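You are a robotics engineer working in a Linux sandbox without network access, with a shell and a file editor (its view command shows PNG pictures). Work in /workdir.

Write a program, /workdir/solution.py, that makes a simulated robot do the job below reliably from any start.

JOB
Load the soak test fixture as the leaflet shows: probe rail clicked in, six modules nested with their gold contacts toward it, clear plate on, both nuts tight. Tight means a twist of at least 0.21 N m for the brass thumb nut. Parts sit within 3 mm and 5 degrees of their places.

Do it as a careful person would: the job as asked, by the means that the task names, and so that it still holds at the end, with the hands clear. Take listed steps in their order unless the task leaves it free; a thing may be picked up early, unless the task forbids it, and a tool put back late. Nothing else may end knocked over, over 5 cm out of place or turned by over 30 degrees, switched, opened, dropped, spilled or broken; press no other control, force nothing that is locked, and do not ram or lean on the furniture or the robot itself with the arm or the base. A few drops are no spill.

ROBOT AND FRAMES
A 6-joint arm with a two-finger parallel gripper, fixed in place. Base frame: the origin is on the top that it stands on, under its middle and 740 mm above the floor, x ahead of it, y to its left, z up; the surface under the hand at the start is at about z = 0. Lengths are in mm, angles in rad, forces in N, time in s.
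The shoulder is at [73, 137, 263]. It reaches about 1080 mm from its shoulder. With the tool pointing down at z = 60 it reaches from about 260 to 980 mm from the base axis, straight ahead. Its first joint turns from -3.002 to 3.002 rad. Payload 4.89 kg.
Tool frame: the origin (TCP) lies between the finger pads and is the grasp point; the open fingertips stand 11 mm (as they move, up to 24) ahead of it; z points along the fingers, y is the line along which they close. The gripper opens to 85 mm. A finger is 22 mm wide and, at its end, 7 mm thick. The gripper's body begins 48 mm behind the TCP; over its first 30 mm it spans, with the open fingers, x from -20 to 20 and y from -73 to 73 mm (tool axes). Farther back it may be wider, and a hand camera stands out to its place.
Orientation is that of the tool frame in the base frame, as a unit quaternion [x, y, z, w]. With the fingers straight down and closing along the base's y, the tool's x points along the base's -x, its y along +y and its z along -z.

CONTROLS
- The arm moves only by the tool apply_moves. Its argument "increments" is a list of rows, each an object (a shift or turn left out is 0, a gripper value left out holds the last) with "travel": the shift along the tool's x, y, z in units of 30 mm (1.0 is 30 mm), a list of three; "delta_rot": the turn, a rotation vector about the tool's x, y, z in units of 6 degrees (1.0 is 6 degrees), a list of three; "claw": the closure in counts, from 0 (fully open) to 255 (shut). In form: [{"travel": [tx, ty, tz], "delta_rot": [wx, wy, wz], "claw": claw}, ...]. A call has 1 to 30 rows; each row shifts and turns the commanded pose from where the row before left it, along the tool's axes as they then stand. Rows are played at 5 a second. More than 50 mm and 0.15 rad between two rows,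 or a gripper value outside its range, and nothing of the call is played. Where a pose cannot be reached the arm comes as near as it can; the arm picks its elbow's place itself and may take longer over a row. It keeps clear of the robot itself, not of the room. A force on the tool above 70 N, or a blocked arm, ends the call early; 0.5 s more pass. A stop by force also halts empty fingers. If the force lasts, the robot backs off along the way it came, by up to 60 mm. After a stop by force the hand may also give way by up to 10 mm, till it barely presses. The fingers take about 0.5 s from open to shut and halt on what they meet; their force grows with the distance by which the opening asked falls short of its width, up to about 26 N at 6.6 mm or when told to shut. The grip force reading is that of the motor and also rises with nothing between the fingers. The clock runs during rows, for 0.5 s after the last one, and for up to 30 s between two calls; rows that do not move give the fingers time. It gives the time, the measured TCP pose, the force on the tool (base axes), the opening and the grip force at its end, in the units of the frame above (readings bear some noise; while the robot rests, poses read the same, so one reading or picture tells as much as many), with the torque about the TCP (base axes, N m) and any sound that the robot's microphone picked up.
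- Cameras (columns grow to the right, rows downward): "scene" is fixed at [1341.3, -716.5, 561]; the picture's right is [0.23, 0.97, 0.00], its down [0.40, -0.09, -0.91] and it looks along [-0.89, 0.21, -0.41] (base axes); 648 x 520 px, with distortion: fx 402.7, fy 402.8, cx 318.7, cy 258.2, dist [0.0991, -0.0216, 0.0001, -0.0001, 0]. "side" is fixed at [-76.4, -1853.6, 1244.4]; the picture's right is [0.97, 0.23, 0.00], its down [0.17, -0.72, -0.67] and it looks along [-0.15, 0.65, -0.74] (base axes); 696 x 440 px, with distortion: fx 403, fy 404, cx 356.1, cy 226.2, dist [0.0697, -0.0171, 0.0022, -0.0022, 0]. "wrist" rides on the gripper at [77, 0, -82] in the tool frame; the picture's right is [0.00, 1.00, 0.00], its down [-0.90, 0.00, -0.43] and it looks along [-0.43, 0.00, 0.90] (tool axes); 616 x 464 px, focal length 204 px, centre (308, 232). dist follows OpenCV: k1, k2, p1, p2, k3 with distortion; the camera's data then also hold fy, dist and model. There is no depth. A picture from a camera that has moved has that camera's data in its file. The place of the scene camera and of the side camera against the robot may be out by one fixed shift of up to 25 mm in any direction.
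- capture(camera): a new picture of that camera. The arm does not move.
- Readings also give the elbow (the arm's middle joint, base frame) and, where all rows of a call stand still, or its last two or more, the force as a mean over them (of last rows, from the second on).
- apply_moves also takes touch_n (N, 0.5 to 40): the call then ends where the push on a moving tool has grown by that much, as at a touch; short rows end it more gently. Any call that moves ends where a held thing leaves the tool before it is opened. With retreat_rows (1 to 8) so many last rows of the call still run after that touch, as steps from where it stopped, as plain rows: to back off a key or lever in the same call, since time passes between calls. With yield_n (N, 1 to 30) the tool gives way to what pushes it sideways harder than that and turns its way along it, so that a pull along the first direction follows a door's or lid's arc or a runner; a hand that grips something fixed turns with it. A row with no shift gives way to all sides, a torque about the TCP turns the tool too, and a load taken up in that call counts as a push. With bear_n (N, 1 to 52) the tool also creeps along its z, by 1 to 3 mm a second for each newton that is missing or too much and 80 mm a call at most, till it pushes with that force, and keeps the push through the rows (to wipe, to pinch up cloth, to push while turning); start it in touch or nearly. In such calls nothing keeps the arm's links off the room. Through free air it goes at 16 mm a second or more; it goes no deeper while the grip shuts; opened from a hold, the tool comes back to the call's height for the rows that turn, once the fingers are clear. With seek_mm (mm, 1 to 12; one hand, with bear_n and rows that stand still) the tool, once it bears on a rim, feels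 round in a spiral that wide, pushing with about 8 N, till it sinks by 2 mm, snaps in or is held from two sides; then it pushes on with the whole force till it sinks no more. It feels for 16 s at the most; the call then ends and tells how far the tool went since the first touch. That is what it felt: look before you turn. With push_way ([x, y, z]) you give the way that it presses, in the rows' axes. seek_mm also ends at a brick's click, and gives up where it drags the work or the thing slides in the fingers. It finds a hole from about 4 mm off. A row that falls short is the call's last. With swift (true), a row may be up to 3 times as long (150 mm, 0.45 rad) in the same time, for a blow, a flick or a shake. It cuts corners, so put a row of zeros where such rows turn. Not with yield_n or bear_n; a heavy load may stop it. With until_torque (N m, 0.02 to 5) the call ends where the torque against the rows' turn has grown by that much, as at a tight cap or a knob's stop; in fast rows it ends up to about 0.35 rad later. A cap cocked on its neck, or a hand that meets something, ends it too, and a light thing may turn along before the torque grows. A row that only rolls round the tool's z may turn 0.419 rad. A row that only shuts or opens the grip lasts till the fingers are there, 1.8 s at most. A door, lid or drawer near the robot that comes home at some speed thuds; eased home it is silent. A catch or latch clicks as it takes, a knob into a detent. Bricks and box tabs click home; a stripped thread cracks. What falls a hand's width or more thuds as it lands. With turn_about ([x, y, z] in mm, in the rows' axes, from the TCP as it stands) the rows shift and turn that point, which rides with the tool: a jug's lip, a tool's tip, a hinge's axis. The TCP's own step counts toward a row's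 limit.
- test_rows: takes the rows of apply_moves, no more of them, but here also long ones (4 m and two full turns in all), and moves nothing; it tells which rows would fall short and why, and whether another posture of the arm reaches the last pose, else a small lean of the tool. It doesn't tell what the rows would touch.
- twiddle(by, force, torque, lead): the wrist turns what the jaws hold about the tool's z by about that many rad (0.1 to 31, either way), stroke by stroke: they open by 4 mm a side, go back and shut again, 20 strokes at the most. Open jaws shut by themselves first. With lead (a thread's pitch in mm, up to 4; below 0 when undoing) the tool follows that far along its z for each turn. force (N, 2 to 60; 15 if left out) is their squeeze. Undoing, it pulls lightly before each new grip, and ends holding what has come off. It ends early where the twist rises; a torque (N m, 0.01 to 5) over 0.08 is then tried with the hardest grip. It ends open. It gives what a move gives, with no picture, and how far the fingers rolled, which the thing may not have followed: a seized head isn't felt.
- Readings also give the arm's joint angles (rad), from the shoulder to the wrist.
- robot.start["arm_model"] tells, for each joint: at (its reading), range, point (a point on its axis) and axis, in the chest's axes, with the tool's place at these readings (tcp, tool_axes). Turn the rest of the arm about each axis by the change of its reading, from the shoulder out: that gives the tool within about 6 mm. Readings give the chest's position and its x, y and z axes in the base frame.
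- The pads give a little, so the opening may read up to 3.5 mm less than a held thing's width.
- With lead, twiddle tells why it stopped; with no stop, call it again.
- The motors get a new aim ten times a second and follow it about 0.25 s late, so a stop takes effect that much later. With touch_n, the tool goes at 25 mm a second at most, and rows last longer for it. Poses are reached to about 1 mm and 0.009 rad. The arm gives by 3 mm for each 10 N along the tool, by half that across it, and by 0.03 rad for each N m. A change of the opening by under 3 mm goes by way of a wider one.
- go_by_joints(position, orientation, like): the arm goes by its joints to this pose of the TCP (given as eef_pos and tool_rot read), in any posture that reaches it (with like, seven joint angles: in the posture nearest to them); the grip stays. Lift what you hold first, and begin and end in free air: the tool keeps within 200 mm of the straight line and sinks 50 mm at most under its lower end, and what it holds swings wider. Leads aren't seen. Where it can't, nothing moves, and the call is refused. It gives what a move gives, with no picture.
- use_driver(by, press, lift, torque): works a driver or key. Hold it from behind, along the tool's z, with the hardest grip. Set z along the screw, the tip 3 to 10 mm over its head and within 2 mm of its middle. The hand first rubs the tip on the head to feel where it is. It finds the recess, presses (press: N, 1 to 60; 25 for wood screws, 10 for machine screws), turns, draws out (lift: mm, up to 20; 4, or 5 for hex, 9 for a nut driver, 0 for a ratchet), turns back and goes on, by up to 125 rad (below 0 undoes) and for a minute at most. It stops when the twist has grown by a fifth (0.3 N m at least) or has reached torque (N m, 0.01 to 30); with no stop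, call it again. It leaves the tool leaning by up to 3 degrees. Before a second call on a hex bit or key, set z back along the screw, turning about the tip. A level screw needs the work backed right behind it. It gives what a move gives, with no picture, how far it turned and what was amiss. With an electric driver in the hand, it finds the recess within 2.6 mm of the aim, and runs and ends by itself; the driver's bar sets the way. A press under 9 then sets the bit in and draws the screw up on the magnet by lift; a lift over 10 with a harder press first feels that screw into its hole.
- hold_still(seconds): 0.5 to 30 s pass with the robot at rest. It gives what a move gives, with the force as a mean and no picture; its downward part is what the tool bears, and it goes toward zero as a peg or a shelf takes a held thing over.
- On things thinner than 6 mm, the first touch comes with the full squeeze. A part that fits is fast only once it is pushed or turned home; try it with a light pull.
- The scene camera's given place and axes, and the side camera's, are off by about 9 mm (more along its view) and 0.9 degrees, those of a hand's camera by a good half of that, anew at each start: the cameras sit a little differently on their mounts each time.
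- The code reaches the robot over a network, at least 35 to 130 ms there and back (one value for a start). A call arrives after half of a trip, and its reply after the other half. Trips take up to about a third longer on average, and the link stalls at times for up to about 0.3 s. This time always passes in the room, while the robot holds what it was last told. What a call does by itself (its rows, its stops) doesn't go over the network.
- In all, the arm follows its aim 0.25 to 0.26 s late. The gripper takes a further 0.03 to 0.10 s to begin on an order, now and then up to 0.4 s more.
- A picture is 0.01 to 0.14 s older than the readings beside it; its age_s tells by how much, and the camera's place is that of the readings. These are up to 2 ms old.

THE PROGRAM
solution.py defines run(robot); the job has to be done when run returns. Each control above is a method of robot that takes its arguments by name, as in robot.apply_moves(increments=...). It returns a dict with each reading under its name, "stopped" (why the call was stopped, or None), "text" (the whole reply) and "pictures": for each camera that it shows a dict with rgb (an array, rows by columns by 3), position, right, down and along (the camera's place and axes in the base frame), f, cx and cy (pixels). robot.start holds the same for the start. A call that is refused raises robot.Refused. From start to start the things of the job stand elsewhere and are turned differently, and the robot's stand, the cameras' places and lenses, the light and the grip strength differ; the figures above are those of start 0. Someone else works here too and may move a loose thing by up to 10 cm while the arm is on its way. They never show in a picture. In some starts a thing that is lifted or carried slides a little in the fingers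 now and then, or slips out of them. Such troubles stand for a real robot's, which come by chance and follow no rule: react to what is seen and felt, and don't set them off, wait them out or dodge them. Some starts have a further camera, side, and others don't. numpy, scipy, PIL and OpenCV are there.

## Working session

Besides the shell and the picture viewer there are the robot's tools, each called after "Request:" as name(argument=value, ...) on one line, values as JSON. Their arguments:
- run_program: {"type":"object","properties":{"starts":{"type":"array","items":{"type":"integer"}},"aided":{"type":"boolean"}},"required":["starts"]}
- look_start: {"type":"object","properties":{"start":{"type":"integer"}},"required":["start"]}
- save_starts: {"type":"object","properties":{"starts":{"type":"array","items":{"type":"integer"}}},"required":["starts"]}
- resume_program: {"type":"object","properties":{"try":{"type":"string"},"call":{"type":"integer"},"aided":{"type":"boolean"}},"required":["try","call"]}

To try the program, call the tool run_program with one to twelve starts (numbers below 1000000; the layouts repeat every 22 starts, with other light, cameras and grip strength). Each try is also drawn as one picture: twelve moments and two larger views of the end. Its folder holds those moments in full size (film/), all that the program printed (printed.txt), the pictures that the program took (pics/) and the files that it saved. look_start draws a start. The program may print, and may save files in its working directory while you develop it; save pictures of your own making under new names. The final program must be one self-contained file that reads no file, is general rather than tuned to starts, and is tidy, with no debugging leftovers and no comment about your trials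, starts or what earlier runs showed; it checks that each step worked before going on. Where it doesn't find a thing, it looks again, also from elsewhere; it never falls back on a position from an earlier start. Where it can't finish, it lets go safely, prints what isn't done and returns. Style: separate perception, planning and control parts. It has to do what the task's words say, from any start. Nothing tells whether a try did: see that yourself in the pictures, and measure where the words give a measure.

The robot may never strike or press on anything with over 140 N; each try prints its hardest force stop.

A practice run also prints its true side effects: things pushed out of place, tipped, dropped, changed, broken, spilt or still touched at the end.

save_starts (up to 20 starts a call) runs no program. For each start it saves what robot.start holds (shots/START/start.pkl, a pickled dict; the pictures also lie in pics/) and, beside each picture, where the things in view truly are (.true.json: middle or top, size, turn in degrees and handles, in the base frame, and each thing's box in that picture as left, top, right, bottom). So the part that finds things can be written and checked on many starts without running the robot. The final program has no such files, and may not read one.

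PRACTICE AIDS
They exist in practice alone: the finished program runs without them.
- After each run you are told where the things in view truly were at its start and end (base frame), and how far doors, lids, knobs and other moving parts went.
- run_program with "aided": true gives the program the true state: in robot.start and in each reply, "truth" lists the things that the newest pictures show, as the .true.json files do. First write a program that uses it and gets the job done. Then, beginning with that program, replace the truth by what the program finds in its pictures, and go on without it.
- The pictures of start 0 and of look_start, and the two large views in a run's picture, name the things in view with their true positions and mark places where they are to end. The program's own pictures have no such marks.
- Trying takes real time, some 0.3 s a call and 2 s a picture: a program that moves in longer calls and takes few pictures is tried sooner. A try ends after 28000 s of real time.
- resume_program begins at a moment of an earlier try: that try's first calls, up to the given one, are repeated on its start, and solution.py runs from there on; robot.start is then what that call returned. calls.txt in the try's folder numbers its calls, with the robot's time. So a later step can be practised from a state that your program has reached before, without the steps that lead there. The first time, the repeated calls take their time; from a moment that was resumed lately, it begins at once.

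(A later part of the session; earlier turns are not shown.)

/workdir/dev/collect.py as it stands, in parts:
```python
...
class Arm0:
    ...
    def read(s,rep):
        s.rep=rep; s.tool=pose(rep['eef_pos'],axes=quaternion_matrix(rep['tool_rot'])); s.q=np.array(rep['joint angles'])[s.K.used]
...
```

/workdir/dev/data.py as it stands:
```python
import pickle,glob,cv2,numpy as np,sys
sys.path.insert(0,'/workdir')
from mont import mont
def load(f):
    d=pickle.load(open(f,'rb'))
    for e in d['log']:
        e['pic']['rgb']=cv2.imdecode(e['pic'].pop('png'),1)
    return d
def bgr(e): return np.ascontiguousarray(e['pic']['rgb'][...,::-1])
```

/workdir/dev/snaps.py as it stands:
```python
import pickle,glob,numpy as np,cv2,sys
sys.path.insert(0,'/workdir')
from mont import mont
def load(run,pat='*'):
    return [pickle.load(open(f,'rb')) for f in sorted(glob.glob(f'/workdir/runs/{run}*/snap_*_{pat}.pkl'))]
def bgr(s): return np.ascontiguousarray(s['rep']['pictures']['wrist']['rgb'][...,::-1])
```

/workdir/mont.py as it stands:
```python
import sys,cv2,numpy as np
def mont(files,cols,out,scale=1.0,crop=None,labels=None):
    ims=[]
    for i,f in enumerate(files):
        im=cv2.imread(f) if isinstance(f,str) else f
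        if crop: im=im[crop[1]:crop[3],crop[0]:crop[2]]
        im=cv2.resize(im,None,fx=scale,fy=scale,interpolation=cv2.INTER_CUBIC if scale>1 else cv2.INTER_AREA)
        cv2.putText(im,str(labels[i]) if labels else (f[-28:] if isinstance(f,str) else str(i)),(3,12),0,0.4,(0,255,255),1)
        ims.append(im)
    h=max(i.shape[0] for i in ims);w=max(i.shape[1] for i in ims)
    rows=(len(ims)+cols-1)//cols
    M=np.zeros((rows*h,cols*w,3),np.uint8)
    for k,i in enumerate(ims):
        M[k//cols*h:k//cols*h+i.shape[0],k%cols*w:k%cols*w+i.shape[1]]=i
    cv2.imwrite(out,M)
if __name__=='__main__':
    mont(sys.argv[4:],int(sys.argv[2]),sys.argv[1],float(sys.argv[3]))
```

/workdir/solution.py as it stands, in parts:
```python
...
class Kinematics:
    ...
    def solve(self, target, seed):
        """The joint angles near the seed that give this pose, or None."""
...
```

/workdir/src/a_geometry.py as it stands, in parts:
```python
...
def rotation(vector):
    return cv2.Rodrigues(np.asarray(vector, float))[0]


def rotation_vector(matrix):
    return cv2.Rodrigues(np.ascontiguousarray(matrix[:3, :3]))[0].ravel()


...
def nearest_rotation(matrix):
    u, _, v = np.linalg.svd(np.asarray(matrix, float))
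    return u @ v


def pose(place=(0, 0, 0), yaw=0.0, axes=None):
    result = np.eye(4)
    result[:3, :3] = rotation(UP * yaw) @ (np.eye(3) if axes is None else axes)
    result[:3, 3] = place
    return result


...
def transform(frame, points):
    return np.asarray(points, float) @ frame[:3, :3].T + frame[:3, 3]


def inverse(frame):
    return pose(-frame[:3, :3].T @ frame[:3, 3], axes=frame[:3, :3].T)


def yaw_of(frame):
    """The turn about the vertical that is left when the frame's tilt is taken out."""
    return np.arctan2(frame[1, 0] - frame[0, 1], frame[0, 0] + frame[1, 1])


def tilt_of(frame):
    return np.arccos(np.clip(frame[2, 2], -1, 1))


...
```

View /workdir/tmp/a.png

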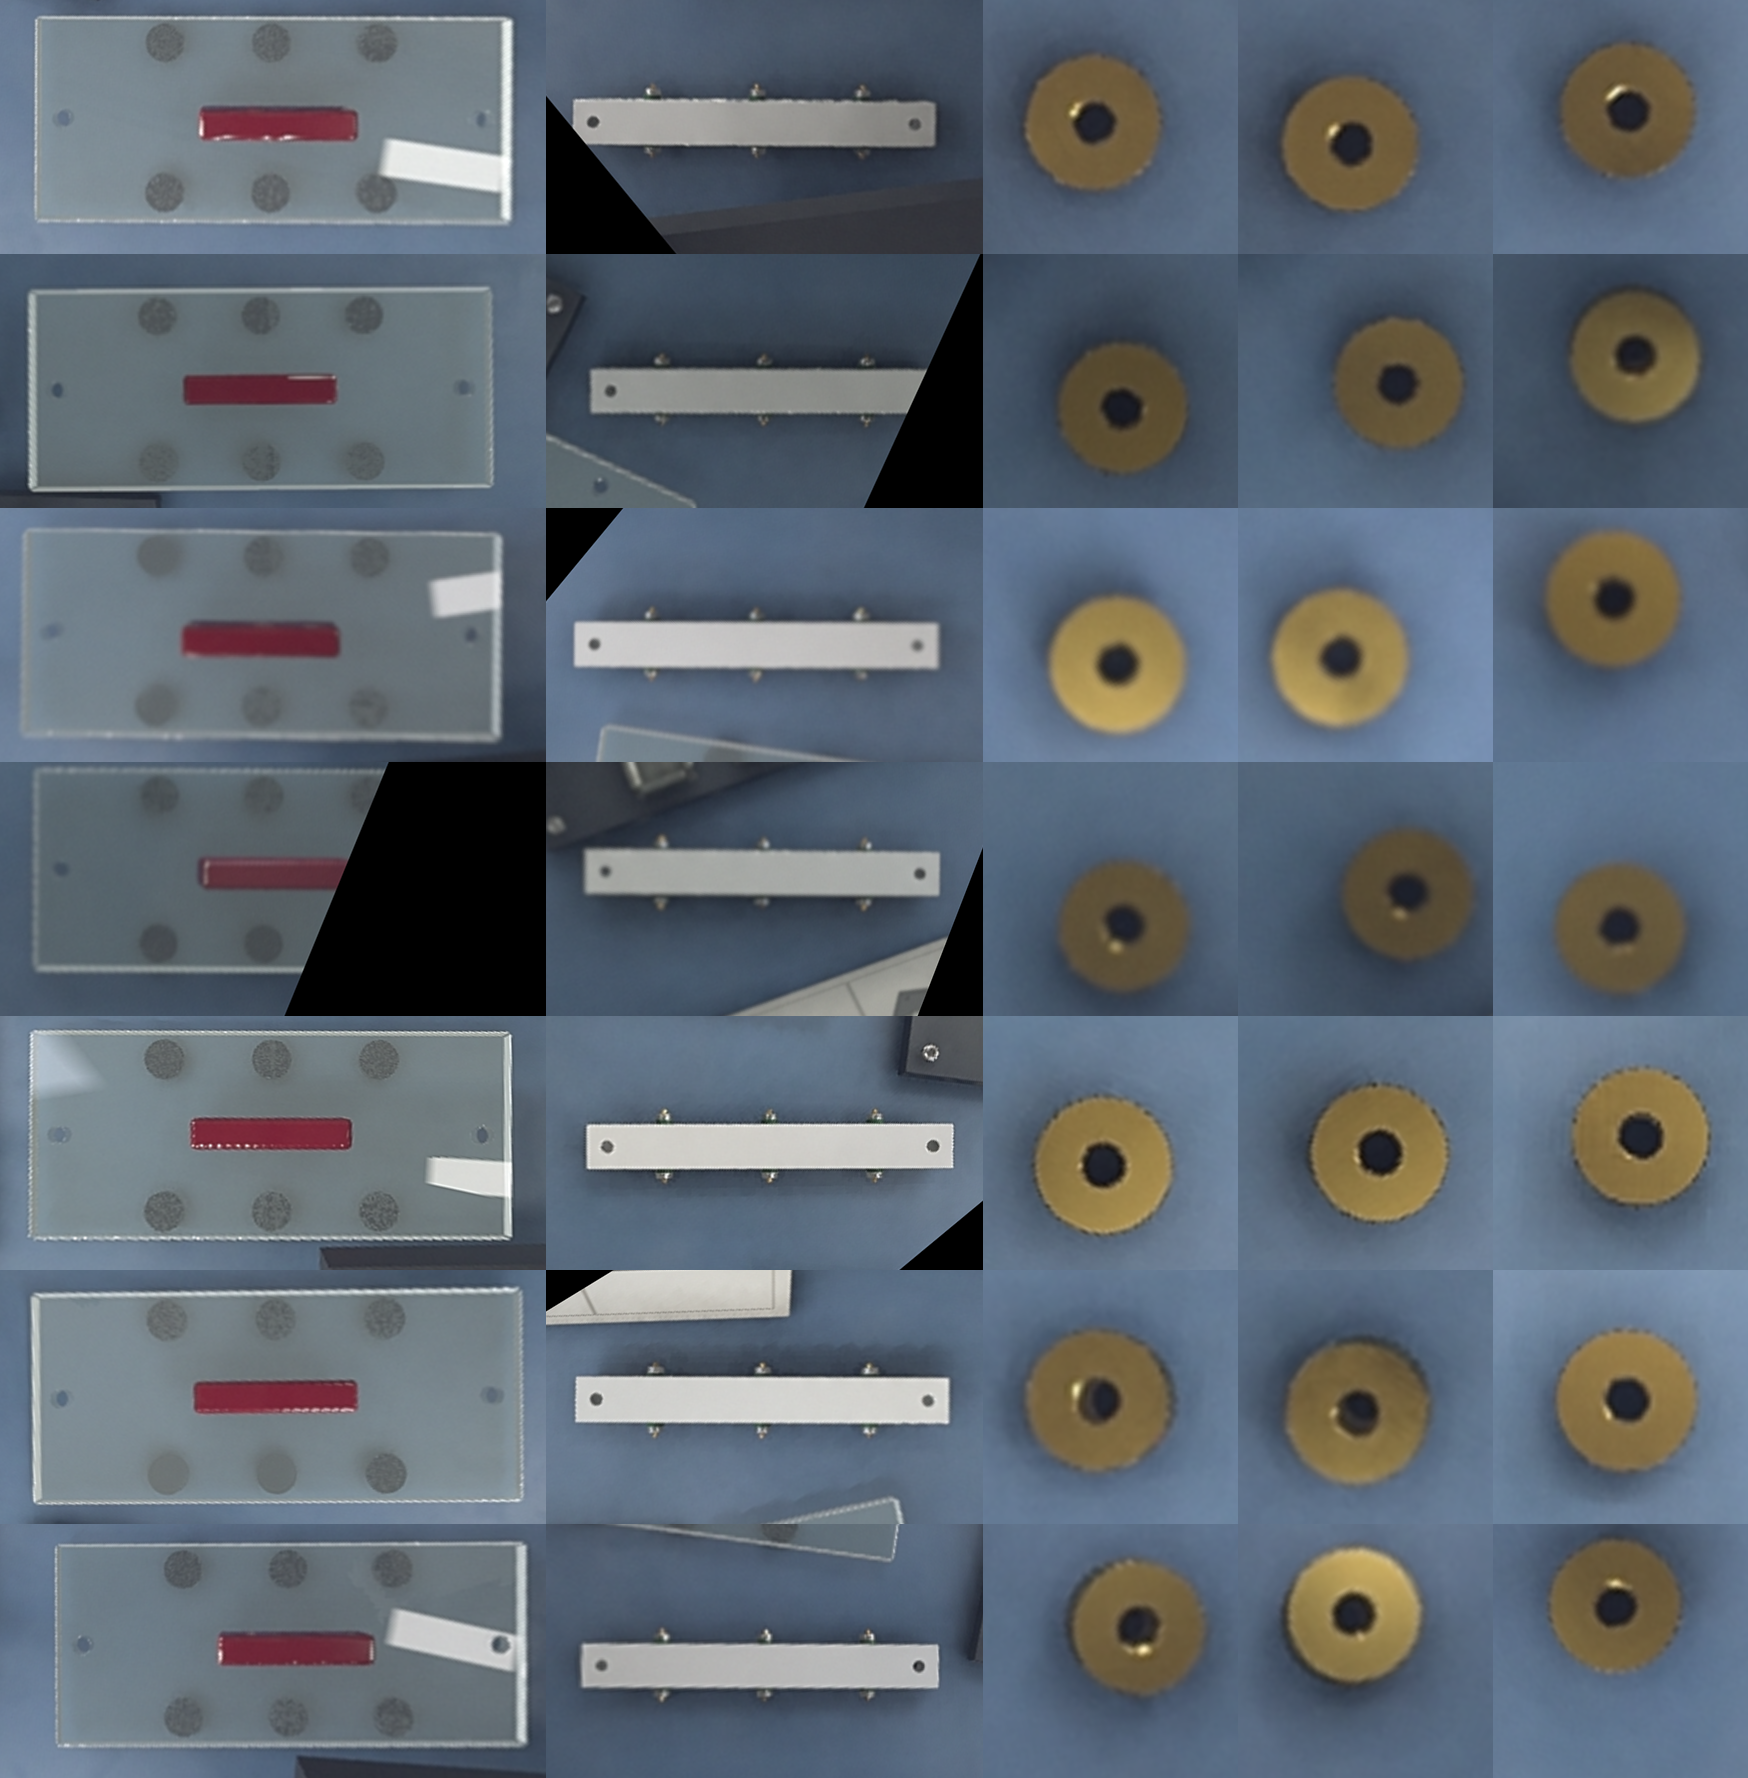

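```bash
cd /workdir; cat > src/b_shapes.py <<'E'

# =====================================================================================
# The things of the job, as solids with their foot at z = 0
# =====================================================================================

TONES = {"steel": 0.42, "fin": 0.5, "label": 0.95, "print": 0.62, "black": 0.1, "screw": 0.7, "gold": 0.55,
         "white": 0.9, "hole": 0.15, "red": 0.3, "glass": 0.5, "rim": 0.8, "foam": 0.4, "deck": 0.2, "clutter": 0.4}


class Shape:
    """Flat faces, grouped into patches that each show one colour in a picture."""

    def __init__(self):
        self.faces, self.normals, self.patch_of, self.patches = [], [], [], [("background", 0)]

    def face(self, corners, normal, patch):
        if patch not in self.patches:
            self.patches.append(patch)
        self.faces.append(np.array(corners, float))
        self.normals.append(np.array(normal, float))
        self.patch_of.append(self.patches.index(patch))

    def prism(self, material, profile, axis, low, high, shaded=True):
        """A counter-clockwise convex profile, drawn out along one axis."""
        def lift(points, height):
            return np.roll(np.c_[np.reshape(points, (-1, 2)), np.full(len(points), height)], axis + 1, axis=1)

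        def add(corners, normal):
            self.face(corners, normal, (material, tuple(np.round(normal, 1)) if shaded else 0))

        profile = np.array(profile, float)
        add(lift(profile, high), np.eye(3)[axis])
        if high > low:
            add(lift(profile, low), -np.eye(3)[axis])
            for a, b in zip(profile, np.roll(profile, -1, axis=0)):
                outward = lift([[b[1] - a[1], a[0] - b[0]]], 0)[0] / np.linalg.norm(b - a)
                add(np.r_[lift([a, b], low), lift([b, a], high)], outward)

    def box(self, material, x, y, z, shaded=True):
        (x0, x1), (y0, y1) = sorted(x), sorted(y)
        self.prism(material, [(x0, y0), (x1, y0), (x1, y1), (x0, y1)], 2, *z, shaded)

    def cylinder(self, material, centre, radius, axis, low, high, sides=12):
        angles = np.arange(sides) * 2 * np.pi / sides
        radius *= np.sqrt(2 * np.pi / sides / np.sin(2 * np.pi / sides))
        self.prism(material, np.c_[np.cos(angles), np.sin(angles)] * radius + centre, axis, low, high, False)

    def finish(self):
        self.corners = np.concatenate(self.faces)
        self.starts = np.cumsum([0] + [len(face) for face in self.faces])
        self.normals = np.array(self.normals)
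        self.hull = self.corners[ConvexHull(self.corners).vertices]
        self.middle = (self.corners.min(0) + self.corners.max(0)) / 2
        self.tones = np.array([TONES.get(material, 0.0) for material, _ in self.patches], np.float32)
        return self


def module_shape():
    """The gold contacts are at -y, the top label and the black connector at +y."""
    shape = Shape()
    shape.prism("steel", [(-19, 0), (16, 0), (16, 24), (-13, 24), (-19, 14)], 0, -12, 12)
    shape.box("steel", (-12, 12), (16, 20), (0, 13))
    shape.box("black", (-8, 8), (16, 20), (14, 22.5), False)
    shape.box("label", (-5.6, 5.6), (7, 15.5), (24.2, 24.2), False)
    shape.box("print", (-4, 4), (8.7, 13.8), (24.3, 24.3), False)
    shape.cylinder("gold", (8, 0), 3.5, 1, -19.4, -19, 8)
    for side in (-1, 1):
        shape.box("fin", (6 * side, 10 * side), (-12, 12), (24, 28))
        shape.box("print", (12 * side, 12.2 * side), (-3, 15.5), (7.5, 19), False)
        shape.cylinder("screw", (-11, 13), 4.2, 0, *sorted((12 * side, 15.5 * side)), 8)
    return shape.finish()


def rail_shape():
    shape = Shape()
    shape.box("white", (-99, 99), (-12, 12), (0, 26))
    for side in (-1, 1):
        shape.cylinder("hole", (88 * side, 0), 3.3, 2, 26.1, 26.1)
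    for x in NEST_COLUMNS:
        shape.cylinder("clutter", (10, x), 6, 1, -20, 20, 6)
    return shape.finish()


def plate_shape():
    shape = Shape()
    shape.box("glass", (-130, 130), (-56, 56), (6, 6), False)
    shape.box("red", (-39, 39), (-8, 8), (14, 38))
    for side in (-1, 1):
        shape.box("rim", (-130, 130), (54.8 * side, 56 * side), (6, 14), False)
        shape.box("rim", (128.8 * side, 130 * side), (-56, 56), (6, 14), False)
        shape.cylinder("hole", (POST_X * side, 0), 4.7, 2, 6.1, 14)
        for x in NEST_COLUMNS:
            shape.cylinder("foam", (x, NEST_Y * side), 11, 2, 6.1, 6.1, 16)
    return shape.finish()


def nut_shape():
    shape = Shape()
    shape.cylinder("screw", (0, 0), 14, 2, 0, 13.9, 20)
    shape.cylinder("gold", (0, 0), 14, 2, 14, 14, 20)
    shape.cylinder("hole", (0, 0), 4.5, 2, 14.1, 14.1)
    return shape.finish()


def fixture_shape():
    """The name label is on the +y side."""
    shape = Shape()
    shape.box("deck", (-140, 140), (-78, 78), (0, DECK_Z))
    shape.box("clutter", (-52, 52), (78, 78.2), (1, 13), False)
    for k in range(6):
        shape.box("gold", (8 * k - 22, 8 * k - 18), (-4, 4), (14.3, 14.3), False)
    for side in (-1, 1):
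        shape.box("clutter", (-80, 80), (17 * side, 70 * side), (DECK_Z, 25), False)
        shape.cylinder("clutter", (88 * side, 0), 4, 2, DECK_Z, 28, 6)
        shape.cylinder("clutter", (POST_X * side, 0), 9, 2, DECK_Z, STUD_TOP, 6)
        for y in (-66, 66):
            shape.cylinder("screw", (128 * side, y), 5, 2, DECK_Z, 17.8)
    return shape.finish()


def leaflet_shape():
    """The printed face rises from its foot at y = 0 toward -y."""
    shape = Shape()
    shape.prism("white", [(-LEAFLET_DEPTH, 0), (0, 0), (-LEAFLET_DEPTH, LEAFLET_HEIGHT)], 0,
                -LEAFLET_WIDTH / 2, LEAFLET_WIDTH / 2)
    return shape.finish()


NEST_COLUMNS, NEST_Y, NEST_FLOOR = (-60.0, 0.0, 60.0), 42.5, 16.0
DECK_Z, POST_X, POST_SHOULDER, STUD_TOP = 14.0, 116.0, 50.0, 68.0
LEAFLET_WIDTH, LEAFLET_DEPTH, LEAFLET_HEIGHT = 420.0, 193.0, 265.0
TRAY_FLOOR = 4.0
SHAPES = {"module": module_shape(), "rail": rail_shape(), "plate": plate_shape(), "nut": nut_shape(),
          "fixture": fixture_shape(), "leaflet": leaflet_shape()}

E
cat > src/c_vision.py <<'E'

# =====================================================================================
# Perception: pictures, and fitting a shape to them
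# =====================================================================================

CAMERA_ON_TOOL = pose((77, 0, -82), axes=nearest_rotation(np.transpose([[0, 1, 0], [-0.903, 0, -0.43], [-0.43, 0, 0.903]])))


def fingertip_reach(opening):
    """How far the fingertips stand ahead of the TCP."""
    return float(np.interp(opening, [16, 28, 44, 60, 85], [24.2, 23.7, 22.0, 18.9, 10.9]))


def smooth(image, sigma):
    return cv2.GaussianBlur(image, (0, 0), sigma, borderType=cv2.BORDER_REPLICATE) if sigma > 0 else image


def ramp(value, low, high):
    return np.clip((value - low) / (high - low), 0, 1).astype(np.float32)


class Mount:
    """Where the hand camera truly sits on the tool."""

    def __init__(self):
        self.frame = CAMERA_ON_TOOL


class View:
    """One picture of the hand camera, with the tool's pose and the colour classes of its pixels."""

    def __init__(self, picture, place, opening, mount):
        rgb = np.asarray(picture["rgb"])
        self.focal, self.centre = picture["f"], np.array([picture["cx"], picture["cy"]]) - 0.5
        axes = nearest_rotation(np.transpose([picture["right"], picture["down"], picture["along"]]))
        self.tool = pose(place, axes=axes @ CAMERA_ON_TOOL[:3, :3].T)
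        self.mount = mount
        self.rgb = rgb.astype(np.float32)
        self.size = np.array(rgb.shape[1::-1])
        self.clear = 1 - self.hand_mask(opening, 3.0)
        self.grey = self.rgb.mean(axis=2)
        red, green, blue = np.moveaxis(smooth(self.rgb, 0.7), 2, 0)
        hand = self.hand_mask(opening, -8.0) > 0
        tints = [(a - b) / ((red + green + blue) / 3 + 60) for a, b in ((blue, red), (red, green), (green, blue))]
        cool, rosy, warm = [tint - np.median(tint[hand]) for tint in tints]
        self.maps = {"bench": ramp(cool, 0.06, 0.16), "tray": ramp(rosy, 0.08, 0.17) * ramp(-warm, -0.06, 0.0),
                     "gold": ramp(warm, 0.12, 0.22), "red": ramp(rosy, 0.3, 0.45)}
        self.maps["plain"] = 1 - np.clip(sum(self.maps.values()), 0, 1)
        level = np.median(self.grey[(self.maps["bench"] > 0.9) | hand]) if not (self.maps["bench"] > 0.9).any() \
            else np.median(self.grey[self.maps["bench"] > 0.9])
        self.maps["white"] = self.maps["plain"] * ramp(self.grey / level, 1.05, 1.35)

    @property
    def camera(self):
        return self.tool @ self.mount.frame

    def pixels(self, in_camera):
        return in_camera[..., :2] / np.maximum(in_camera[..., 2:], 1.0) * self.focal + self.centre

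    def project(self, points):
        return self.pixels(transform(inverse(self.camera), points))

    def ground(self, pixel, height):
        """The point at this height that a pixel shows."""
        camera = self.camera
        ray = camera[:3, :3] @ np.r_[(np.asarray(pixel) - self.centre) / self.focal, 1]
        return camera[:3, 3] + ray * (height - camera[2, 3]) / ray[2]

    def hand_mask(self, opening, margin):
        mask = np.zeros(self.size[::-1], np.uint8)
        inner, tip = opening / 2 - margin / 6, fingertip_reach(opening) + margin / 3
        half = 11 + margin / 3
        solids = [[(x, y, z) for x in (-20, 20 + margin) for y in (-73, 73) for z in (-48 + margin, -70)]]
        for side in (-1, 1) if margin > 0 else ():
            finger = [(x, side * y, z) for x in (-half, half) for y in (inner, inner + 8 + margin) for z in (tip, -48)]
            solids.append(finger + [(20 + margin, side * (73 + margin), z) for z in (-42, -70)])
        for solid in solids:
            outline = self.pixels(transform(inverse(self.mount.frame), solid))
            cv2.fillConvexPoly(mask, cv2.convexHull(np.round(outline).astype(np.int32)), 1)
        return mask.astype(np.float32)

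    def sample(self, image, points):
        """The image's values at a grid of points in the room; 0 outside the picture."""
        at = self.project(points).astype(np.float32)
        return cv2.remap(image, at[..., 0], at[..., 1], cv2.INTER_LINEAR)

    def window(self, shape, relative, margin):
        """The part of the picture that holds a shape, as (corner, size), or None."""
        points = transform(relative, shape.hull)
        if points[:, 2].min() < 15:
            return None
        outline = self.pixels(points)
        low = np.maximum(np.floor(outline.min(0) - margin), 0).astype(int)
        high = np.minimum(np.ceil(outline.max(0) + margin), self.size).astype(int)
        return (low, high - low) if (high - low).min() > 2 * margin else None

    def render(self, shape, relative, window, scale):
        """Patch numbers and inverse depths of a shape that stands at `relative` in the camera's frame."""
        corner, size = window
        points = transform(relative, shape.corners)
        normals = shape.normals @ relative[:3, :3].T
        offsets = np.sum(normals * points[shape.starts[:-1]], axis=1)
        outline = (self.pixels(points) - corner + 0.5) * scale - 0.5
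        rays = [(((np.arange(size[i] * scale) + 0.5) / scale - 0.5 + corner[i] - self.centre[i]) / self.focal)
                .astype(np.float32) for i in (0, 1)]
        patches = np.zeros(size[::-1] * scale, np.uint8)
        nearness = np.zeros(size[::-1] * scale, np.float32)
        for i in np.flatnonzero(offsets < -1):
            polygon = outline[shape.starts[i]:shape.starts[i + 1]]
            x0, y0 = np.maximum(polygon.min(0), 0).astype(int)
            x1, y1 = np.minimum(polygon.max(0) + 1, size * scale).astype(int)
            if x1 <= x0 or y1 <= y0:
                continue
            xs, ys = np.arange(x0, x1, dtype=np.float32), np.arange(y0, y1, dtype=np.float32)[:, None]
            edges = (np.roll(polygon, -1, axis=0) - polygon).astype(np.float32)
            sense = np.sign(np.sum(polygon[:, 0] * edges[:, 1] - polygon[:, 1] * edges[:, 0]))
            a, b, c = (normals[i] / offsets[i]).astype(np.float32)
            near = a * rays[0][x0:x1] + (b * rays[1][y0:y1, None] + c)
            shown = near > nearness[y0:y1, x0:x1]
            for (px, py), (ex, ey) in zip(polygon.tolist(), (edges * sense).tolist()):
                shown &= ex * (ys - py) >= ey * (xs - px)
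            patches[y0:y1, x0:x1][shown] = shape.patch_of[i]
            np.copyto(nearness[y0:y1, x0:x1], near, where=shown)
        return patches, nearness


def crop(image, window):
    (x, y), (width, height) = window
    return image[y:y + height, x:x + width]


def shrink(image, window):
    return cv2.resize(image, tuple(int(n) for n in window[1]), interpolation=cv2.INTER_AREA)


def picture_equations(shape, relative, view, blur):
    """Normal equations for the small motion (camera frame) that lays a shape's edges on the picture's.

    Each patch takes its colour from the picture around it, so light and colour cast don't matter."""
    window = view.window(shape, relative, int(5 + 2 * blur))
    if window is None:
        return np.zeros((6, 6)), np.zeros(6)
    patches, nearness = view.render(shape, relative, window, 3 if window[1].prod() < 30000 else 2)
    image, trust = smooth(crop(view.rgb, window), blur), ramp(smooth(crop(view.clear, window), blur), 0.8, 1.0)
    expected, weight = np.zeros_like(image), trust.copy()
    for patch in np.flatnonzero(np.bincount(patches.ravel())):
        cover = smooth(shrink((patches == patch).astype(np.float32), window), np.hypot(blur, 0.8))
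        if shape.patches[patch][0] == "clutter":
            weight *= ramp(-cover, -0.15, -0.02)
        pure = cover ** 6 * trust + 1e-12
        spread = 3 + 1.5 * blur
        expected += smooth(pure[..., None] * image, spread) * (cover / smooth(pure, spread))[..., None]
    slope_y, slope_x = np.gradient(expected, axis=(0, 1))
    nearness = cv2.dilate(shrink(nearness, window), np.ones((2 * int(2 + blur) + 1,) * 2, np.uint8))
    strength = (slope_x ** 2 + slope_y ** 2).sum(axis=2)
    rows, columns = np.nonzero((strength > 3) & (weight > 0) & (nearness > 0))
    if len(rows) < 20:
        return np.zeros((6, 6)), np.zeros(6)
    error = (image - expected)[rows, columns]
    size = (error ** 2).sum(axis=1)
    tolerance = 100 + 4 * np.median(size)
    weight = weight[rows, columns] / (tolerance + size + strength[rows, columns] / 2) / (4 + 4 * blur)
    x, y = ((np.c_[columns, rows] + window[0] - view.centre) / view.focal).T
    near, zero = nearness[rows, columns], np.zeros(len(rows))
    flow_x = np.c_[near, zero, -x * near, -x * y, 1 + x * x, -y] * view.focal
    flow_y = np.c_[zero, near, -y * near, -1 - y * y, x * y, x] * view.focal
    jacobian = slope_x[rows, columns, :, None] * flow_x[:, None] + slope_y[rows, columns, :, None] * flow_y[:, None]
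    weighted = (jacobian * weight[:, None, None]).reshape(-1, 6)
    return weighted.T @ jacobian.reshape(-1, 6), -weighted.T @ error.ravel()


def adjust(shape, views, relative_pose, spreads, blurs):
    """The values, about zero and with these spreads, for which relative_pose(values, view) fits all views."""
    spreads = np.maximum(spreads, 1e-6)
    values, nudge = np.zeros(len(spreads)), 1e-3
    for blur in blurs:
        matrix, vector = np.eye(len(values)), -values / spreads
        for view in views:
            relative = relative_pose(values, view)
            moves = [relative_pose(values + step, view) @ inverse(relative) for step in np.eye(len(values)) * nudge]
            chain = np.array([np.r_[move[:3, 3], rotation_vector(move)] for move in moves]).T / nudge * spreads
            view_matrix, view_vector = picture_equations(shape, relative, view, blur)
            matrix += chain.T @ view_matrix @ chain
            vector += chain.T @ view_vector
        values += np.linalg.solve(matrix, vector) * spreads * (1.4 if blur > 1 else 1.15)
    return values


def nudged(frame, values, pivot):
    """The frame shifted by values[:3] and turned by values[3:] about a pivot."""
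    turn = rotation(values[3:6])
    return pose(pivot - turn @ pivot + values[:3], axes=turn) @ frame


RESTING = (20, 20, 0, 0, 0, 0.3)
ANYHOW = (20, 20, 8, 0.3, 0.3, 0.3)
FROM_AFAR = (3, 3, 2, 1.5, 1, 0.5, 0, 0)
FROM_NEAR = (1.5, 1, 0.5, 0, 0)


def fit_pose(shape, frame, views, spreads=RESTING, blurs=FROM_AFAR):
    """A thing's pose in the room, refined from a rough one."""
    pivot = transform(frame, shape.middle)
    return nudged(frame, adjust(shape, views, lambda values, view: inverse(view.camera) @ nudged(frame, values, pivot),
                                spreads, blurs), pivot)


def calibrate(fixture, views, mount, blurs):
    """Refines the camera's mount in place and gives the fixture's pose, from views all round it."""
    def mounted(values):
        return CAMERA_ON_TOOL @ nudged(error, values[6:], np.zeros(3))

    def relative_pose(values, view):
        return inverse(view.tool @ mounted(values)) @ nudged(fixture, values, fixture[:3, 3])

    error = inverse(CAMERA_ON_TOOL) @ mount.frame
    values = adjust(SHAPES["fixture"], views, relative_pose, RESTING + (5, 5, 8, 0.02, 0.02, 0.02), blurs)
    mount.frame = mounted(values)
    return nudged(fixture, values, fixture[:3, 3])

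E
cat > dev/lib.py <<'E'
import sys,time,glob; sys.path.insert(0,'/workdir/dev'); sys.path.insert(0,'/workdir')
import numpy as np
np.set_printoptions(suppress=True,linewidth=200,precision=2)
for _f in sorted(glob.glob('/workdir/src/*.py')): exec(compile(open(_f).read(),_f,'exec'))
from data import load,bgr
from mont import mont
def views_of(d,mount):
    out=[]
    for e in d['log']:
        v=View(e['pic'],e['tool'][:3,3],e['opening'],mount); v.e=e; out.append(v)
    return out
def overlay(v,shape,frame,zoom=3,margin=12,rel=None):
    rel=inverse(v.camera)@frame if rel is None else rel
    w=v.window(shape,rel,margin)
    if w is None: return np.zeros((50,50,3),np.uint8)
    P,_=v.render(shape,rel,w,zoom)
    im=cv2.resize(crop(v.rgb,w),None,fx=zoom,fy=zoom,interpolation=cv2.INTER_CUBIC).clip(0,255).astype(np.uint8)[...,::-1].copy()
    e=np.zeros(P.shape,bool); e[1:]|=P[1:]!=P[:-1]; e[:,1:]|=P[:,1:]!=P[:,:-1]
    im[e]=(im[e]*.4+np.array([0,255,0])*.6); return im
def mountinfo(m):
    e=inverse(CAMERA_ON_TOOL)@m.frame; return np.r_[e[:3,3],np.degrees(rotation_vector(e))]
def pinfo(T): return np.r_[T[:3,3],np.degrees(yaw_of(T)),np.degrees(tilt_of(T))]
E
cat > dev/t1.py <<'E'
from lib import *
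import snaps
S=snaps.load('006','cal')
for mode in ('eef','pic'):
  m=Mount(); V=[]
  for s in S:
    p=s['rep']['pictures']['wrist']; v=View(p,s['arm']['eef_pos'],s['arm']['opening'],m)
    if mode=='pic': v.tool[:3,3]=np.array(p['position'])-v.tool[:3,:3]@CAMERA_ON_TOOL[:3,3]
    V.append(v)
  F=pose((484,-272,0),0.02); t=time.time()
  F=calibrate(F,V,m,(4,3,3,2)); print(pinfo(F),mountinfo(m),time.time()-t)
  for b in ((1.5,1),(.5,0),(0,0),(0,0)):
    F=calibrate(F,V,m,b); print(pinfo(F),mountinfo(m),time.time()-t)
  R=np.array([pinfo(fit_pose(SHAPES['fixture'],F,[v],(20,20,20,0,0,.3),(0,0,0)))-pinfo(F) for v in V]); print(R[:,:4].T, R.std(0))
print([v.tool[2,3] for v in V])
ims=[overlay(V[i],SHAPES['fixture'],F,2) for i in (0,9)]
v=V[0]; ims.append(np.dstack([v.maps['bench'],v.maps['white'],v.maps['tray']+v.maps['gold']]).clip(0,1).__mul__(255).astype(np.uint8)); ims.append((v.rgb[...,::-1]*(.5+.5*v.clear[...,None])*(1+v.hand_mask(85,-8)[...,None])).astype(np.uint8))
mont(ims,2,'/workdir/tmp/a.png')
print(np.load('/workdir/tmp/cal1.npy'))
E
cd dev; python t1.py
```

```text
[ 480.33 -275.87    0.      0.33    0.  ] [ 3.08 -1.01 -0.65 -0.29 -1.25 -0.16] 9.562512397766113
[ 480.18 -276.06    0.      0.04    0.  ] [ 2.2  -1.6  -1.33 -0.33 -1.18  0.17] 13.13922119140625
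[ 480.23 -276.07    0.     -0.1     0.  ] [ 1.82 -1.93 -1.87 -0.38 -1.14  0.31] 16.209726095199585
[ 480.26 -275.97    0.     -0.19    0.  ] [ 1.66 -1.85 -2.2  -0.35 -1.12  0.38] 19.15504550933838
[ 480.27 -275.79    0.     -0.26    0.  ] [ 1.64 -1.62 -2.53 -0.28 -1.13  0.44] 22.69424843788147
[[-0.79  0.02 -0.71 -0.23 -0.28 -0.04  0.34  0.39  0.54 -0.64  0.35  0.28 -0.17 -0.24 -0.64 -0.16]
 [-0.13 -0.16 -0.07  0.16  0.14  0.3   0.12  0.32  0.06 -0.27  0.64  0.18  1.88  0.62  1.07  0.67]
 [ 0.57  0.68 -0.35 -0.98 -0.96 -1.56 -0.21 -0.83  0.57  1.18  0.09 -0.74 -1.14 -1.2  -0.37 -0.64]
 [-0.01 -0.11 -0.06 -0.07 -0.01 -0.02 -0.03  0.03 -0.02  0.25 -0.12 -0.06  0.02  0.02  0.14  0.  ]] [0.41 0.53 0.76 0.09 0.  ]
[ 480.75 -276.1     0.      0.19    0.  ] [ 3.45 -1.11 -0.89 -0.31 -1.33 -0.03] 7.840994119644165
[ 480.62 -276.4     0.     -0.07    0.  ] [ 2.4  -1.73 -1.67 -0.35 -1.23  0.27] 10.470887899398804
[ 480.68 -276.46   -0.     -0.1     0.  ] [ 1.93 -1.99 -2.3  -0.39 -1.16  0.31] 13.569437026977539
[ 480.71 -276.38    0.     -0.14    0.  ] [ 1.73 -1.81 -2.69 -0.34 -1.12  0.32] 16.675031661987305
[ 480.71 -276.2     0.     -0.21    0.  ] [ 1.67 -1.48 -3.04 -0.24 -1.12  0.37] 18.96122145652771
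[[-0.7  -0.11 -0.68 -0.52 -0.32 -0.2   0.37  0.39  0.48 -0.82  0.37  0.41 -0.12 -0.18 -0.48 -0.23]
 [-0.28 -0.15 -0.14  0.17  0.16  0.2   0.13  0.38 -0.05 -0.25  0.64  0.26  1.69  0.69  1.2   0.6 ]
 [ 0.44  0.26 -0.35 -0.65 -0.79 -1.17 -0.05 -0.81  0.42  1.23  0.07 -0.56 -0.89 -1.22 -0.52 -0.71]
 [ 0.   -0.08 -0.04 -0.04 -0.   -0.01 -0.02  0.03 -0.02  0.25 -0.1  -0.06  0.04  0.    0.13  0.01]] [0.42 0.52 0.65 0.08 0.  ]
[np.float64(170.0870131016829), np.float64(100.21186150060525), np.float64(169.63288089818786), np.float64(98.9191460574575), np.float64(169.7358005584888), np.float64(99.7241458396411), np.float64(169.95554911306118), np.float64(99.32434097650423), np.float64(169.01901982104687), np.float64(99.22444579892242), np.float64(169.35968623426388), np.float64(99.23921982973908), np.float64(169.82069679314378), np.float64(100.13436636797844), np.float64(169.78328585752115), np.float64(99.86741949304245)]
[   1.18   -0.45   -3.41    0.     -0.02    0.     -0.    480.49 -275.3     0.     14.    139.95   77.96  128.39   66.24   17.76    8.01   14.32]
```

View /workdir/tmp/a.png

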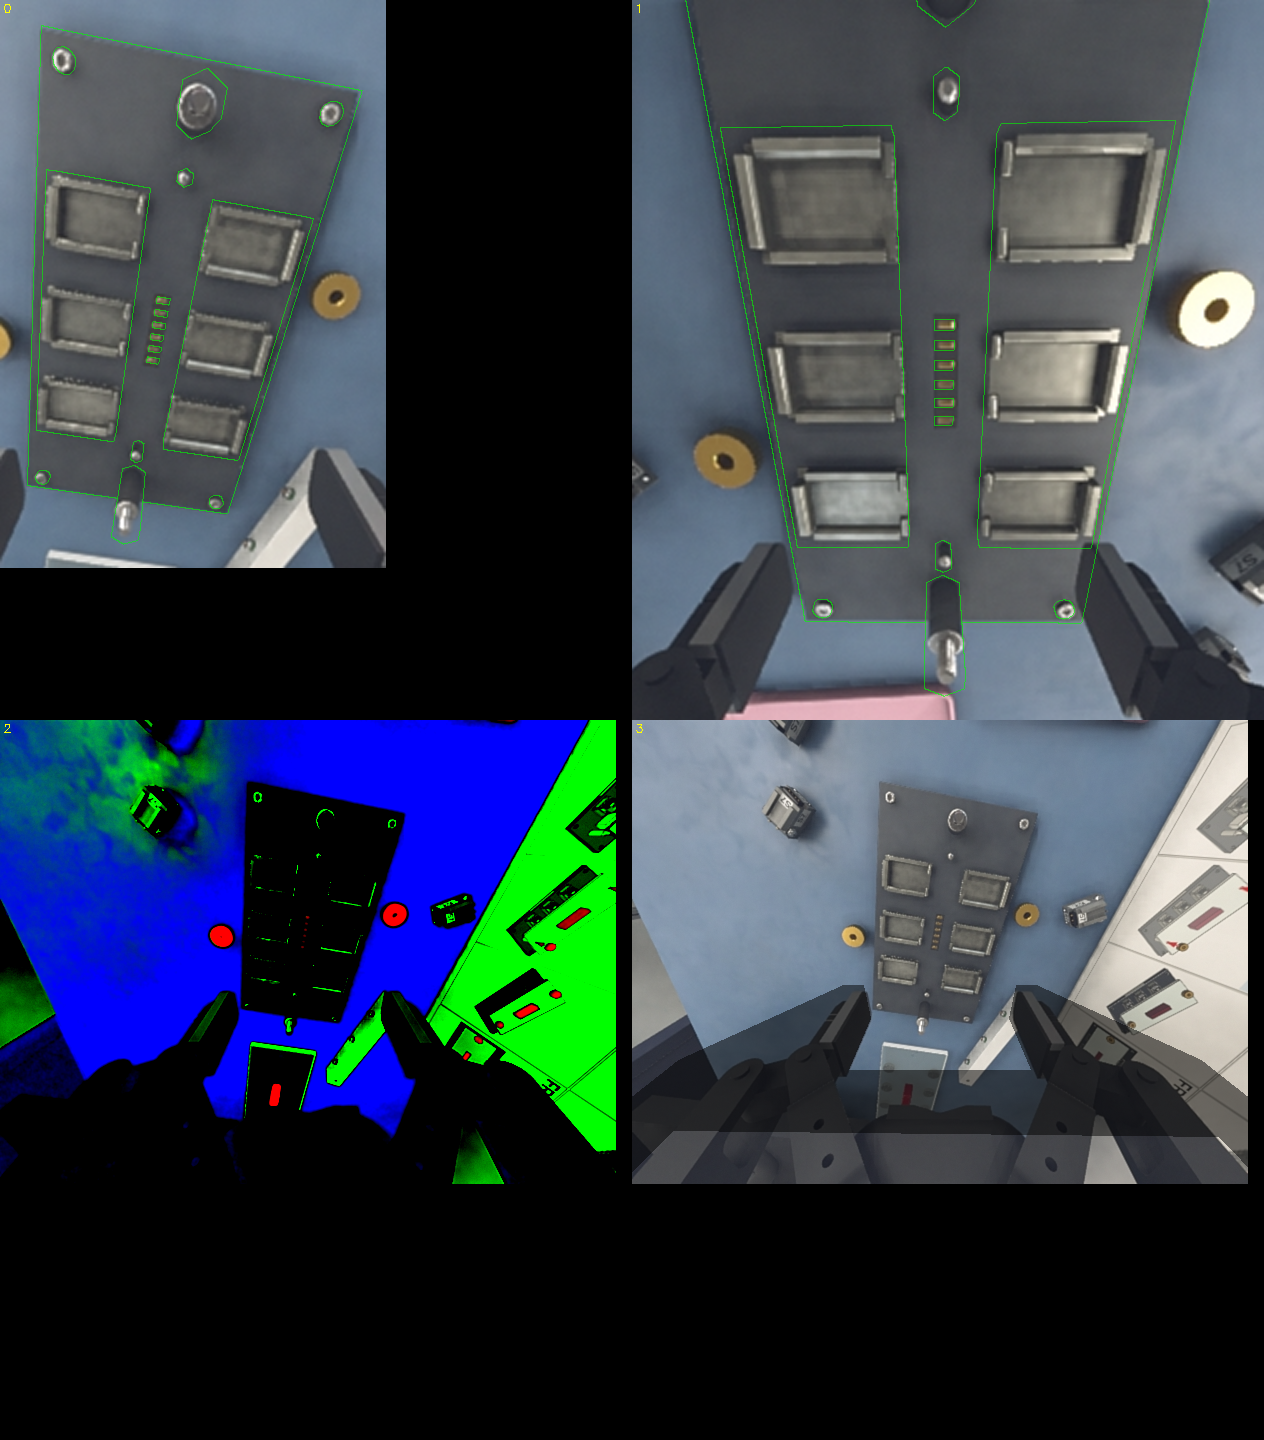

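```bash
cd /workdir; python - <<'E'
s=open('src/b_shapes.py').read()
a=s.index('    def finish(self):'); b=s.index('def module_shape')
s=s[:a]+'''    def finish(self, spacing):
        """Closes the shape, and marks points at this spacing along the edges of its faces."""
        self.corners = np.concatenate(self.faces)
        self.starts = np.cumsum([0] + [len(face) for face in self.faces])
        self.normals, self.patch_of = np.array(self.normals), np.array(self.patch_of)
        self.hull = self.corners[ConvexHull(self.corners).vertices]
        self.middle = (self.corners.min(0) + self.corners.max(0)) / 2
        self.materials = np.array([material for material, _ in self.patches])
        self.tones = np.array([TONES[material] for material in self.materials], np.float32)
        marks = []
        for number, face in enumerate(self.faces):
            for a, b in zip(face, np.roll(face, -1, axis=0)):
                count = max(1, round(np.linalg.norm(b - a) / spacing))
                marks += [np.r_[a + (b - a) * (k + 0.5) / count, (b - a) / np.linalg.norm(b - a), face.mean(0), number]
                          for k in range(count)]
        marks = np.array(marks)
        self.marks, self.tangents, self.inward = marks[:, :3], marks[:, 3:6], marks[:, 6:9]
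        self.face_of = marks[:, 9].astype(int)
        return self


'''+s[b:]
for n,sp in (('module',1.5),('rail',3),('plate',4),('nut',1.5),('fixture',4),('leaflet',8)):
    i=s.index(f'def {n}_shape'); j=s.index('shape.finish()',i); s=s[:j]+f'shape.finish({sp})'+s[j+14:]
s=s.replace('"clutter": 0.4}','"clutter": 0.4,\n         "background": 0.45}')
open('src/b_shapes.py','w').write(s)
s=open('src/c_vision.py').read()
a=s.index('def shrink('); b=s.index('def nudged(')
s=s[:a]+'''def shrink(image, window):
    return cv2.resize(image, tuple(int(n) for n in window[1]), interpolation=cv2.INTER_AREA)


def find_edges(shape, relative, view, reach):
    """Where the picture shows the borders of a shape's materials, looked for within `reach` pixels.

    Gives the shape's points, the pixels found, the borders' normals in the picture and weights."""
    window, scale = view.window(shape, relative, 4), 2
    if window is None:
        return np.zeros((0, 3)), np.zeros((0, 2)), np.zeros((0, 2)), np.zeros(0)
    patches, nearness = view.render(shape, relative, window, scale)
    points = transform(relative, shape.marks)
    at = view.pixels(points)
    along = view.pixels(points + shape.tangents @ relative[:3, :3].T) - at
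    along /= np.linalg.norm(along, axis=1, keepdims=True) + 1e-9
    across = along[:, ::-1] * [1, -1]
    across *= np.sign(np.sum(across * (at - view.pixels(transform(relative, shape.inward))), axis=1))[:, None]

    def beside(image, offset):
        spot = np.floor((at + across * offset - window[0] + 0.5) * scale).astype(int)
        x, y = np.clip(spot, 0, window[1] * scale - 1).T
        return image[y, x]

    own, other = shape.patch_of[shape.face_of], beside(patches, 0.8)
    facing = np.sum((shape.normals @ relative[:3, :3].T)[shape.face_of] * points, axis=1) < 0
    usable = facing & (beside(patches, -0.6) == own) & (beside(patches, -1.8) == own) & (beside(patches, 1.8) == other)
    usable &= (shape.materials[own] != shape.materials[other]) & (beside(nearness, 0.8) * (points[:, 2] - 1.5) < 1)
    usable &= (shape.materials[own] != "clutter") & (shape.materials[other] != "clutter")
    usable &= np.all((at > 3) & (at < view.size - 4), axis=1)
    if not usable.any():
        return np.zeros((0, 3)), np.zeros((0, 2)), np.zeros((0, 2)), np.zeros(0)
    at, along, across = at[usable], along[usable], across[usable]
    contrast = (shape.tones[other] - shape.tones[own])[usable, None]

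    offsets = np.arange(-reach - 1.5, reach + 1.51, 0.25)
    line = (at[:, None] + offsets[:, None] * across[:, None]).astype(np.float32)
    profile = sum(cv2.remap(view.rgb, line + (k * along[:, None]).astype(np.float32), None, cv2.INTER_CUBIC)
                  for k in (-0.8, 0, 0.8)) / 3
    change, offsets = profile[:, 6:] - profile[:, :-6], offsets[3:-3]
    strength = np.linalg.norm(change, axis=2) * ((np.abs(contrast) < 0.18) | (change.sum(axis=2) * contrast > 0))
    strength *= cv2.remap(view.clear, line, None, cv2.INTER_LINEAR).min(axis=1, keepdims=True)
    peaks = strength * (strength >= ndimage.maximum_filter1d(strength, 5, axis=1)) * (np.abs(offsets) <= reach)
    best = np.argmax(np.sqrt(peaks) * np.exp(-0.5 * (offsets / reach) ** 2), axis=1)
    height = peaks[np.arange(len(best)), best]
    crest = np.maximum(strength - 0.7 * height[:, None], 0) * (np.abs(offsets - offsets[best, None]) <= 1.0)
    found = at + across * ((crest @ offsets) / (crest.sum(axis=1) + 1e-9))[:, None]
    return shape.marks[usable], found, across, ramp(height, 6, 25)


def adjust(shape, views, relative_pose, spreads, reaches):
    """The values, about zero and with these spreads, for which relative_pose(values, view) fits all views."""
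    spreads = np.asarray(spreads, float)
    free = np.flatnonzero(spreads)

    def values_of(scaled):
        values = np.zeros(len(spreads))
        values[free] = scaled * spreads[free]
        return values

    def misses(scaled):
        return np.concatenate([np.sum((view.pixels(transform(relative_pose(values_of(scaled), view), marks)) - found)
                                      * across, axis=1) for view, (marks, found, across, _) in zip(views, edges)])

    scaled = np.zeros(len(free))
    for reach in reaches:
        edges = [find_edges(shape, relative_pose(values_of(scaled), view), view, reach) for view in views]
        trust = np.concatenate([edge[3] for edge in edges])
        miss = misses(scaled)
        slopes = np.array([misses(scaled + step) - miss for step in np.eye(len(free)) * 1e-4]).T / 1e-4
        step = np.zeros(len(free))
        for tolerance in reach * np.array([1, 0.7, 0.5, 0.35, 0.3, 0.25, 0.25, 0.25]):
            weight = trust / (tolerance ** 2 + (miss + slopes @ step) ** 2) / 8
            step = -np.linalg.solve(slopes.T * weight @ slopes + np.eye(len(free)), slopes.T @ (weight * miss) + scaled)
        scaled = scaled + step
    return values_of(scaled)


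'''+s[b:]
s=s.replace('FROM_AFAR = (3, 3, 2, 1.5, 1, 0.5, 0, 0)','FROM_AFAR = (6, 4, 2.5, 1.5, 1.5)').replace('FROM_NEAR = (1.5, 1, 0.5, 0, 0)','FROM_NEAR = (2.5, 1.5, 1.5)').replace('blurs','reaches')
s=s.replace("""        solids = [[(x, y, z) for x in (-20, 20 + margin) for y in (-73, 73) for z in (-48 + margin, -70)]]""","""        solids = [[(x, y, z) for x in (-8, 17 + margin) for y in (-40, 40) for z in (-54 + margin, -70)]]""")
s=s.replace("for z in (tip, -48)]","for z in (tip, -60)]").replace("[(20 + margin, side * (73 + margin), z) for z in (-42, -70)]","[(20, side * 73, z) for z in (-45, -70)]")
open('src/c_vision.py','w').write(s)
s=open('dev/t1.py').read()
s=s.replace('(4,3,3,2)','(9,6,4)').replace('((1.5,1),(.5,0),(0,0),(0,0))','((2.5,),(1.5,),(1.5,))').replace('(0,0,0)))-pinfo','(1.5,1.5)))-pinfo')
open('dev/t1.py','w').write(s)
E
cd dev; python t1.py
```

```text
[ 479.99 -274.84    0.      0.01    0.  ] [ 1.41 -0.4  -4.1   0.06 -1.04  0.19] 1.667022943496704
[ 479.95 -274.8     0.      0.01    0.  ] [ 1.56 -0.34 -4.12  0.06 -1.08  0.2 ] 2.2196905612945557
[ 479.92 -274.78    0.      0.06    0.  ] [ 1.55 -0.3  -4.13  0.06 -1.07  0.18] 2.8221521377563477
[ 479.92 -274.78    0.      0.06    0.  ] [ 1.54 -0.29 -4.13  0.06 -1.07  0.18] 3.4475040435791016
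[[ 0.08  0.02 -0.07  0.03 -0.14  0.01  0.03  0.1   0.09  0.16  0.05 -0.02  0.02 -0.15 -0.23  0.08]
 [-0.16  0.13 -0.28  0.05 -0.26  0.15 -0.15  0.04 -0.17  0.08 -0.24 -0.26  0.3  -0.11 -0.09  0.12]
 [-0.08  0.16 -0.05 -0.07 -0.16 -0.06 -0.1   0.18 -0.07 -0.08  0.31 -0.01 -0.38 -0.   -0.22  0.11]
 [-0.02 -0.02 -0.08  0.03  0.01  0.02 -0.04 -0.02 -0.1  -0.05 -0.03 -0.03 -0.    0.04  0.02  0.09]] [0.1  0.17 0.16 0.05 0.  ]
[ 480.46 -275.37    0.     -0.02    0.  ] [ 1.09 -0.53 -4.41  0.03 -0.98  0.24] 1.5544061660766602
[ 480.43 -275.32    0.     -0.06    0.  ] [ 1.2  -0.48 -4.44  0.03 -1.02  0.29] 1.9898288249969482
[ 480.41 -275.3     0.     -0.05    0.  ] [ 1.26 -0.4  -4.42  0.04 -1.03  0.29] 2.4219868183135986
[ 480.41 -275.3     0.     -0.04    0.  ] [ 1.27 -0.4  -4.42  0.04 -1.03  0.28] 2.9424002170562744
[[ 0.17  0.2  -0.08 -0.07 -0.14 -0.1   0.15  0.02  0.09  0.07  0.11  0.06 -0.   -0.07 -0.03 -0.11]
 [-0.34 -0.   -0.28  0.12 -0.23  0.1  -0.13  0.12 -0.23  0.2  -0.07 -0.07  0.23  0.11  0.01 -0.09]
 [-0.03  0.13 -0.23  0.24 -0.22  0.15 -0.08  0.12 -0.28 -0.32  0.08  0.08 -0.18 -0.11 -0.21 -0.03]
 [-0.01 -0.01 -0.06  0.05 -0.    0.04 -0.02 -0.02 -0.08 -0.04 -0.03 -0.02 -0.01  0.05  0.01  0.07]] [0.1  0.17 0.17 0.04 0.  ]
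[np.float64(170.0870131016829), np.float64(100.21186150060525), np.float64(169.63288089818786), np.float64(98.9191460574575), np.float64(169.7358005584888), np.float64(99.7241458396411), np.float64(169.95554911306118), np.float64(99.32434097650423), np.float64(169.01901982104687), np.float64(99.22444579892242), np.float64(169.35968623426388), np.float64(99.23921982973908), np.float64(169.82069679314378), np.float64(100.13436636797844), np.float64(169.78328585752115), np.float64(99.86741949304245)]
[   1.18   -0.45   -3.41    0.     -0.02    0.     -0.    480.49 -275.3     0.     14.    139.95   77.96  128.39   66.24   17.76    8.01   14.32]
```

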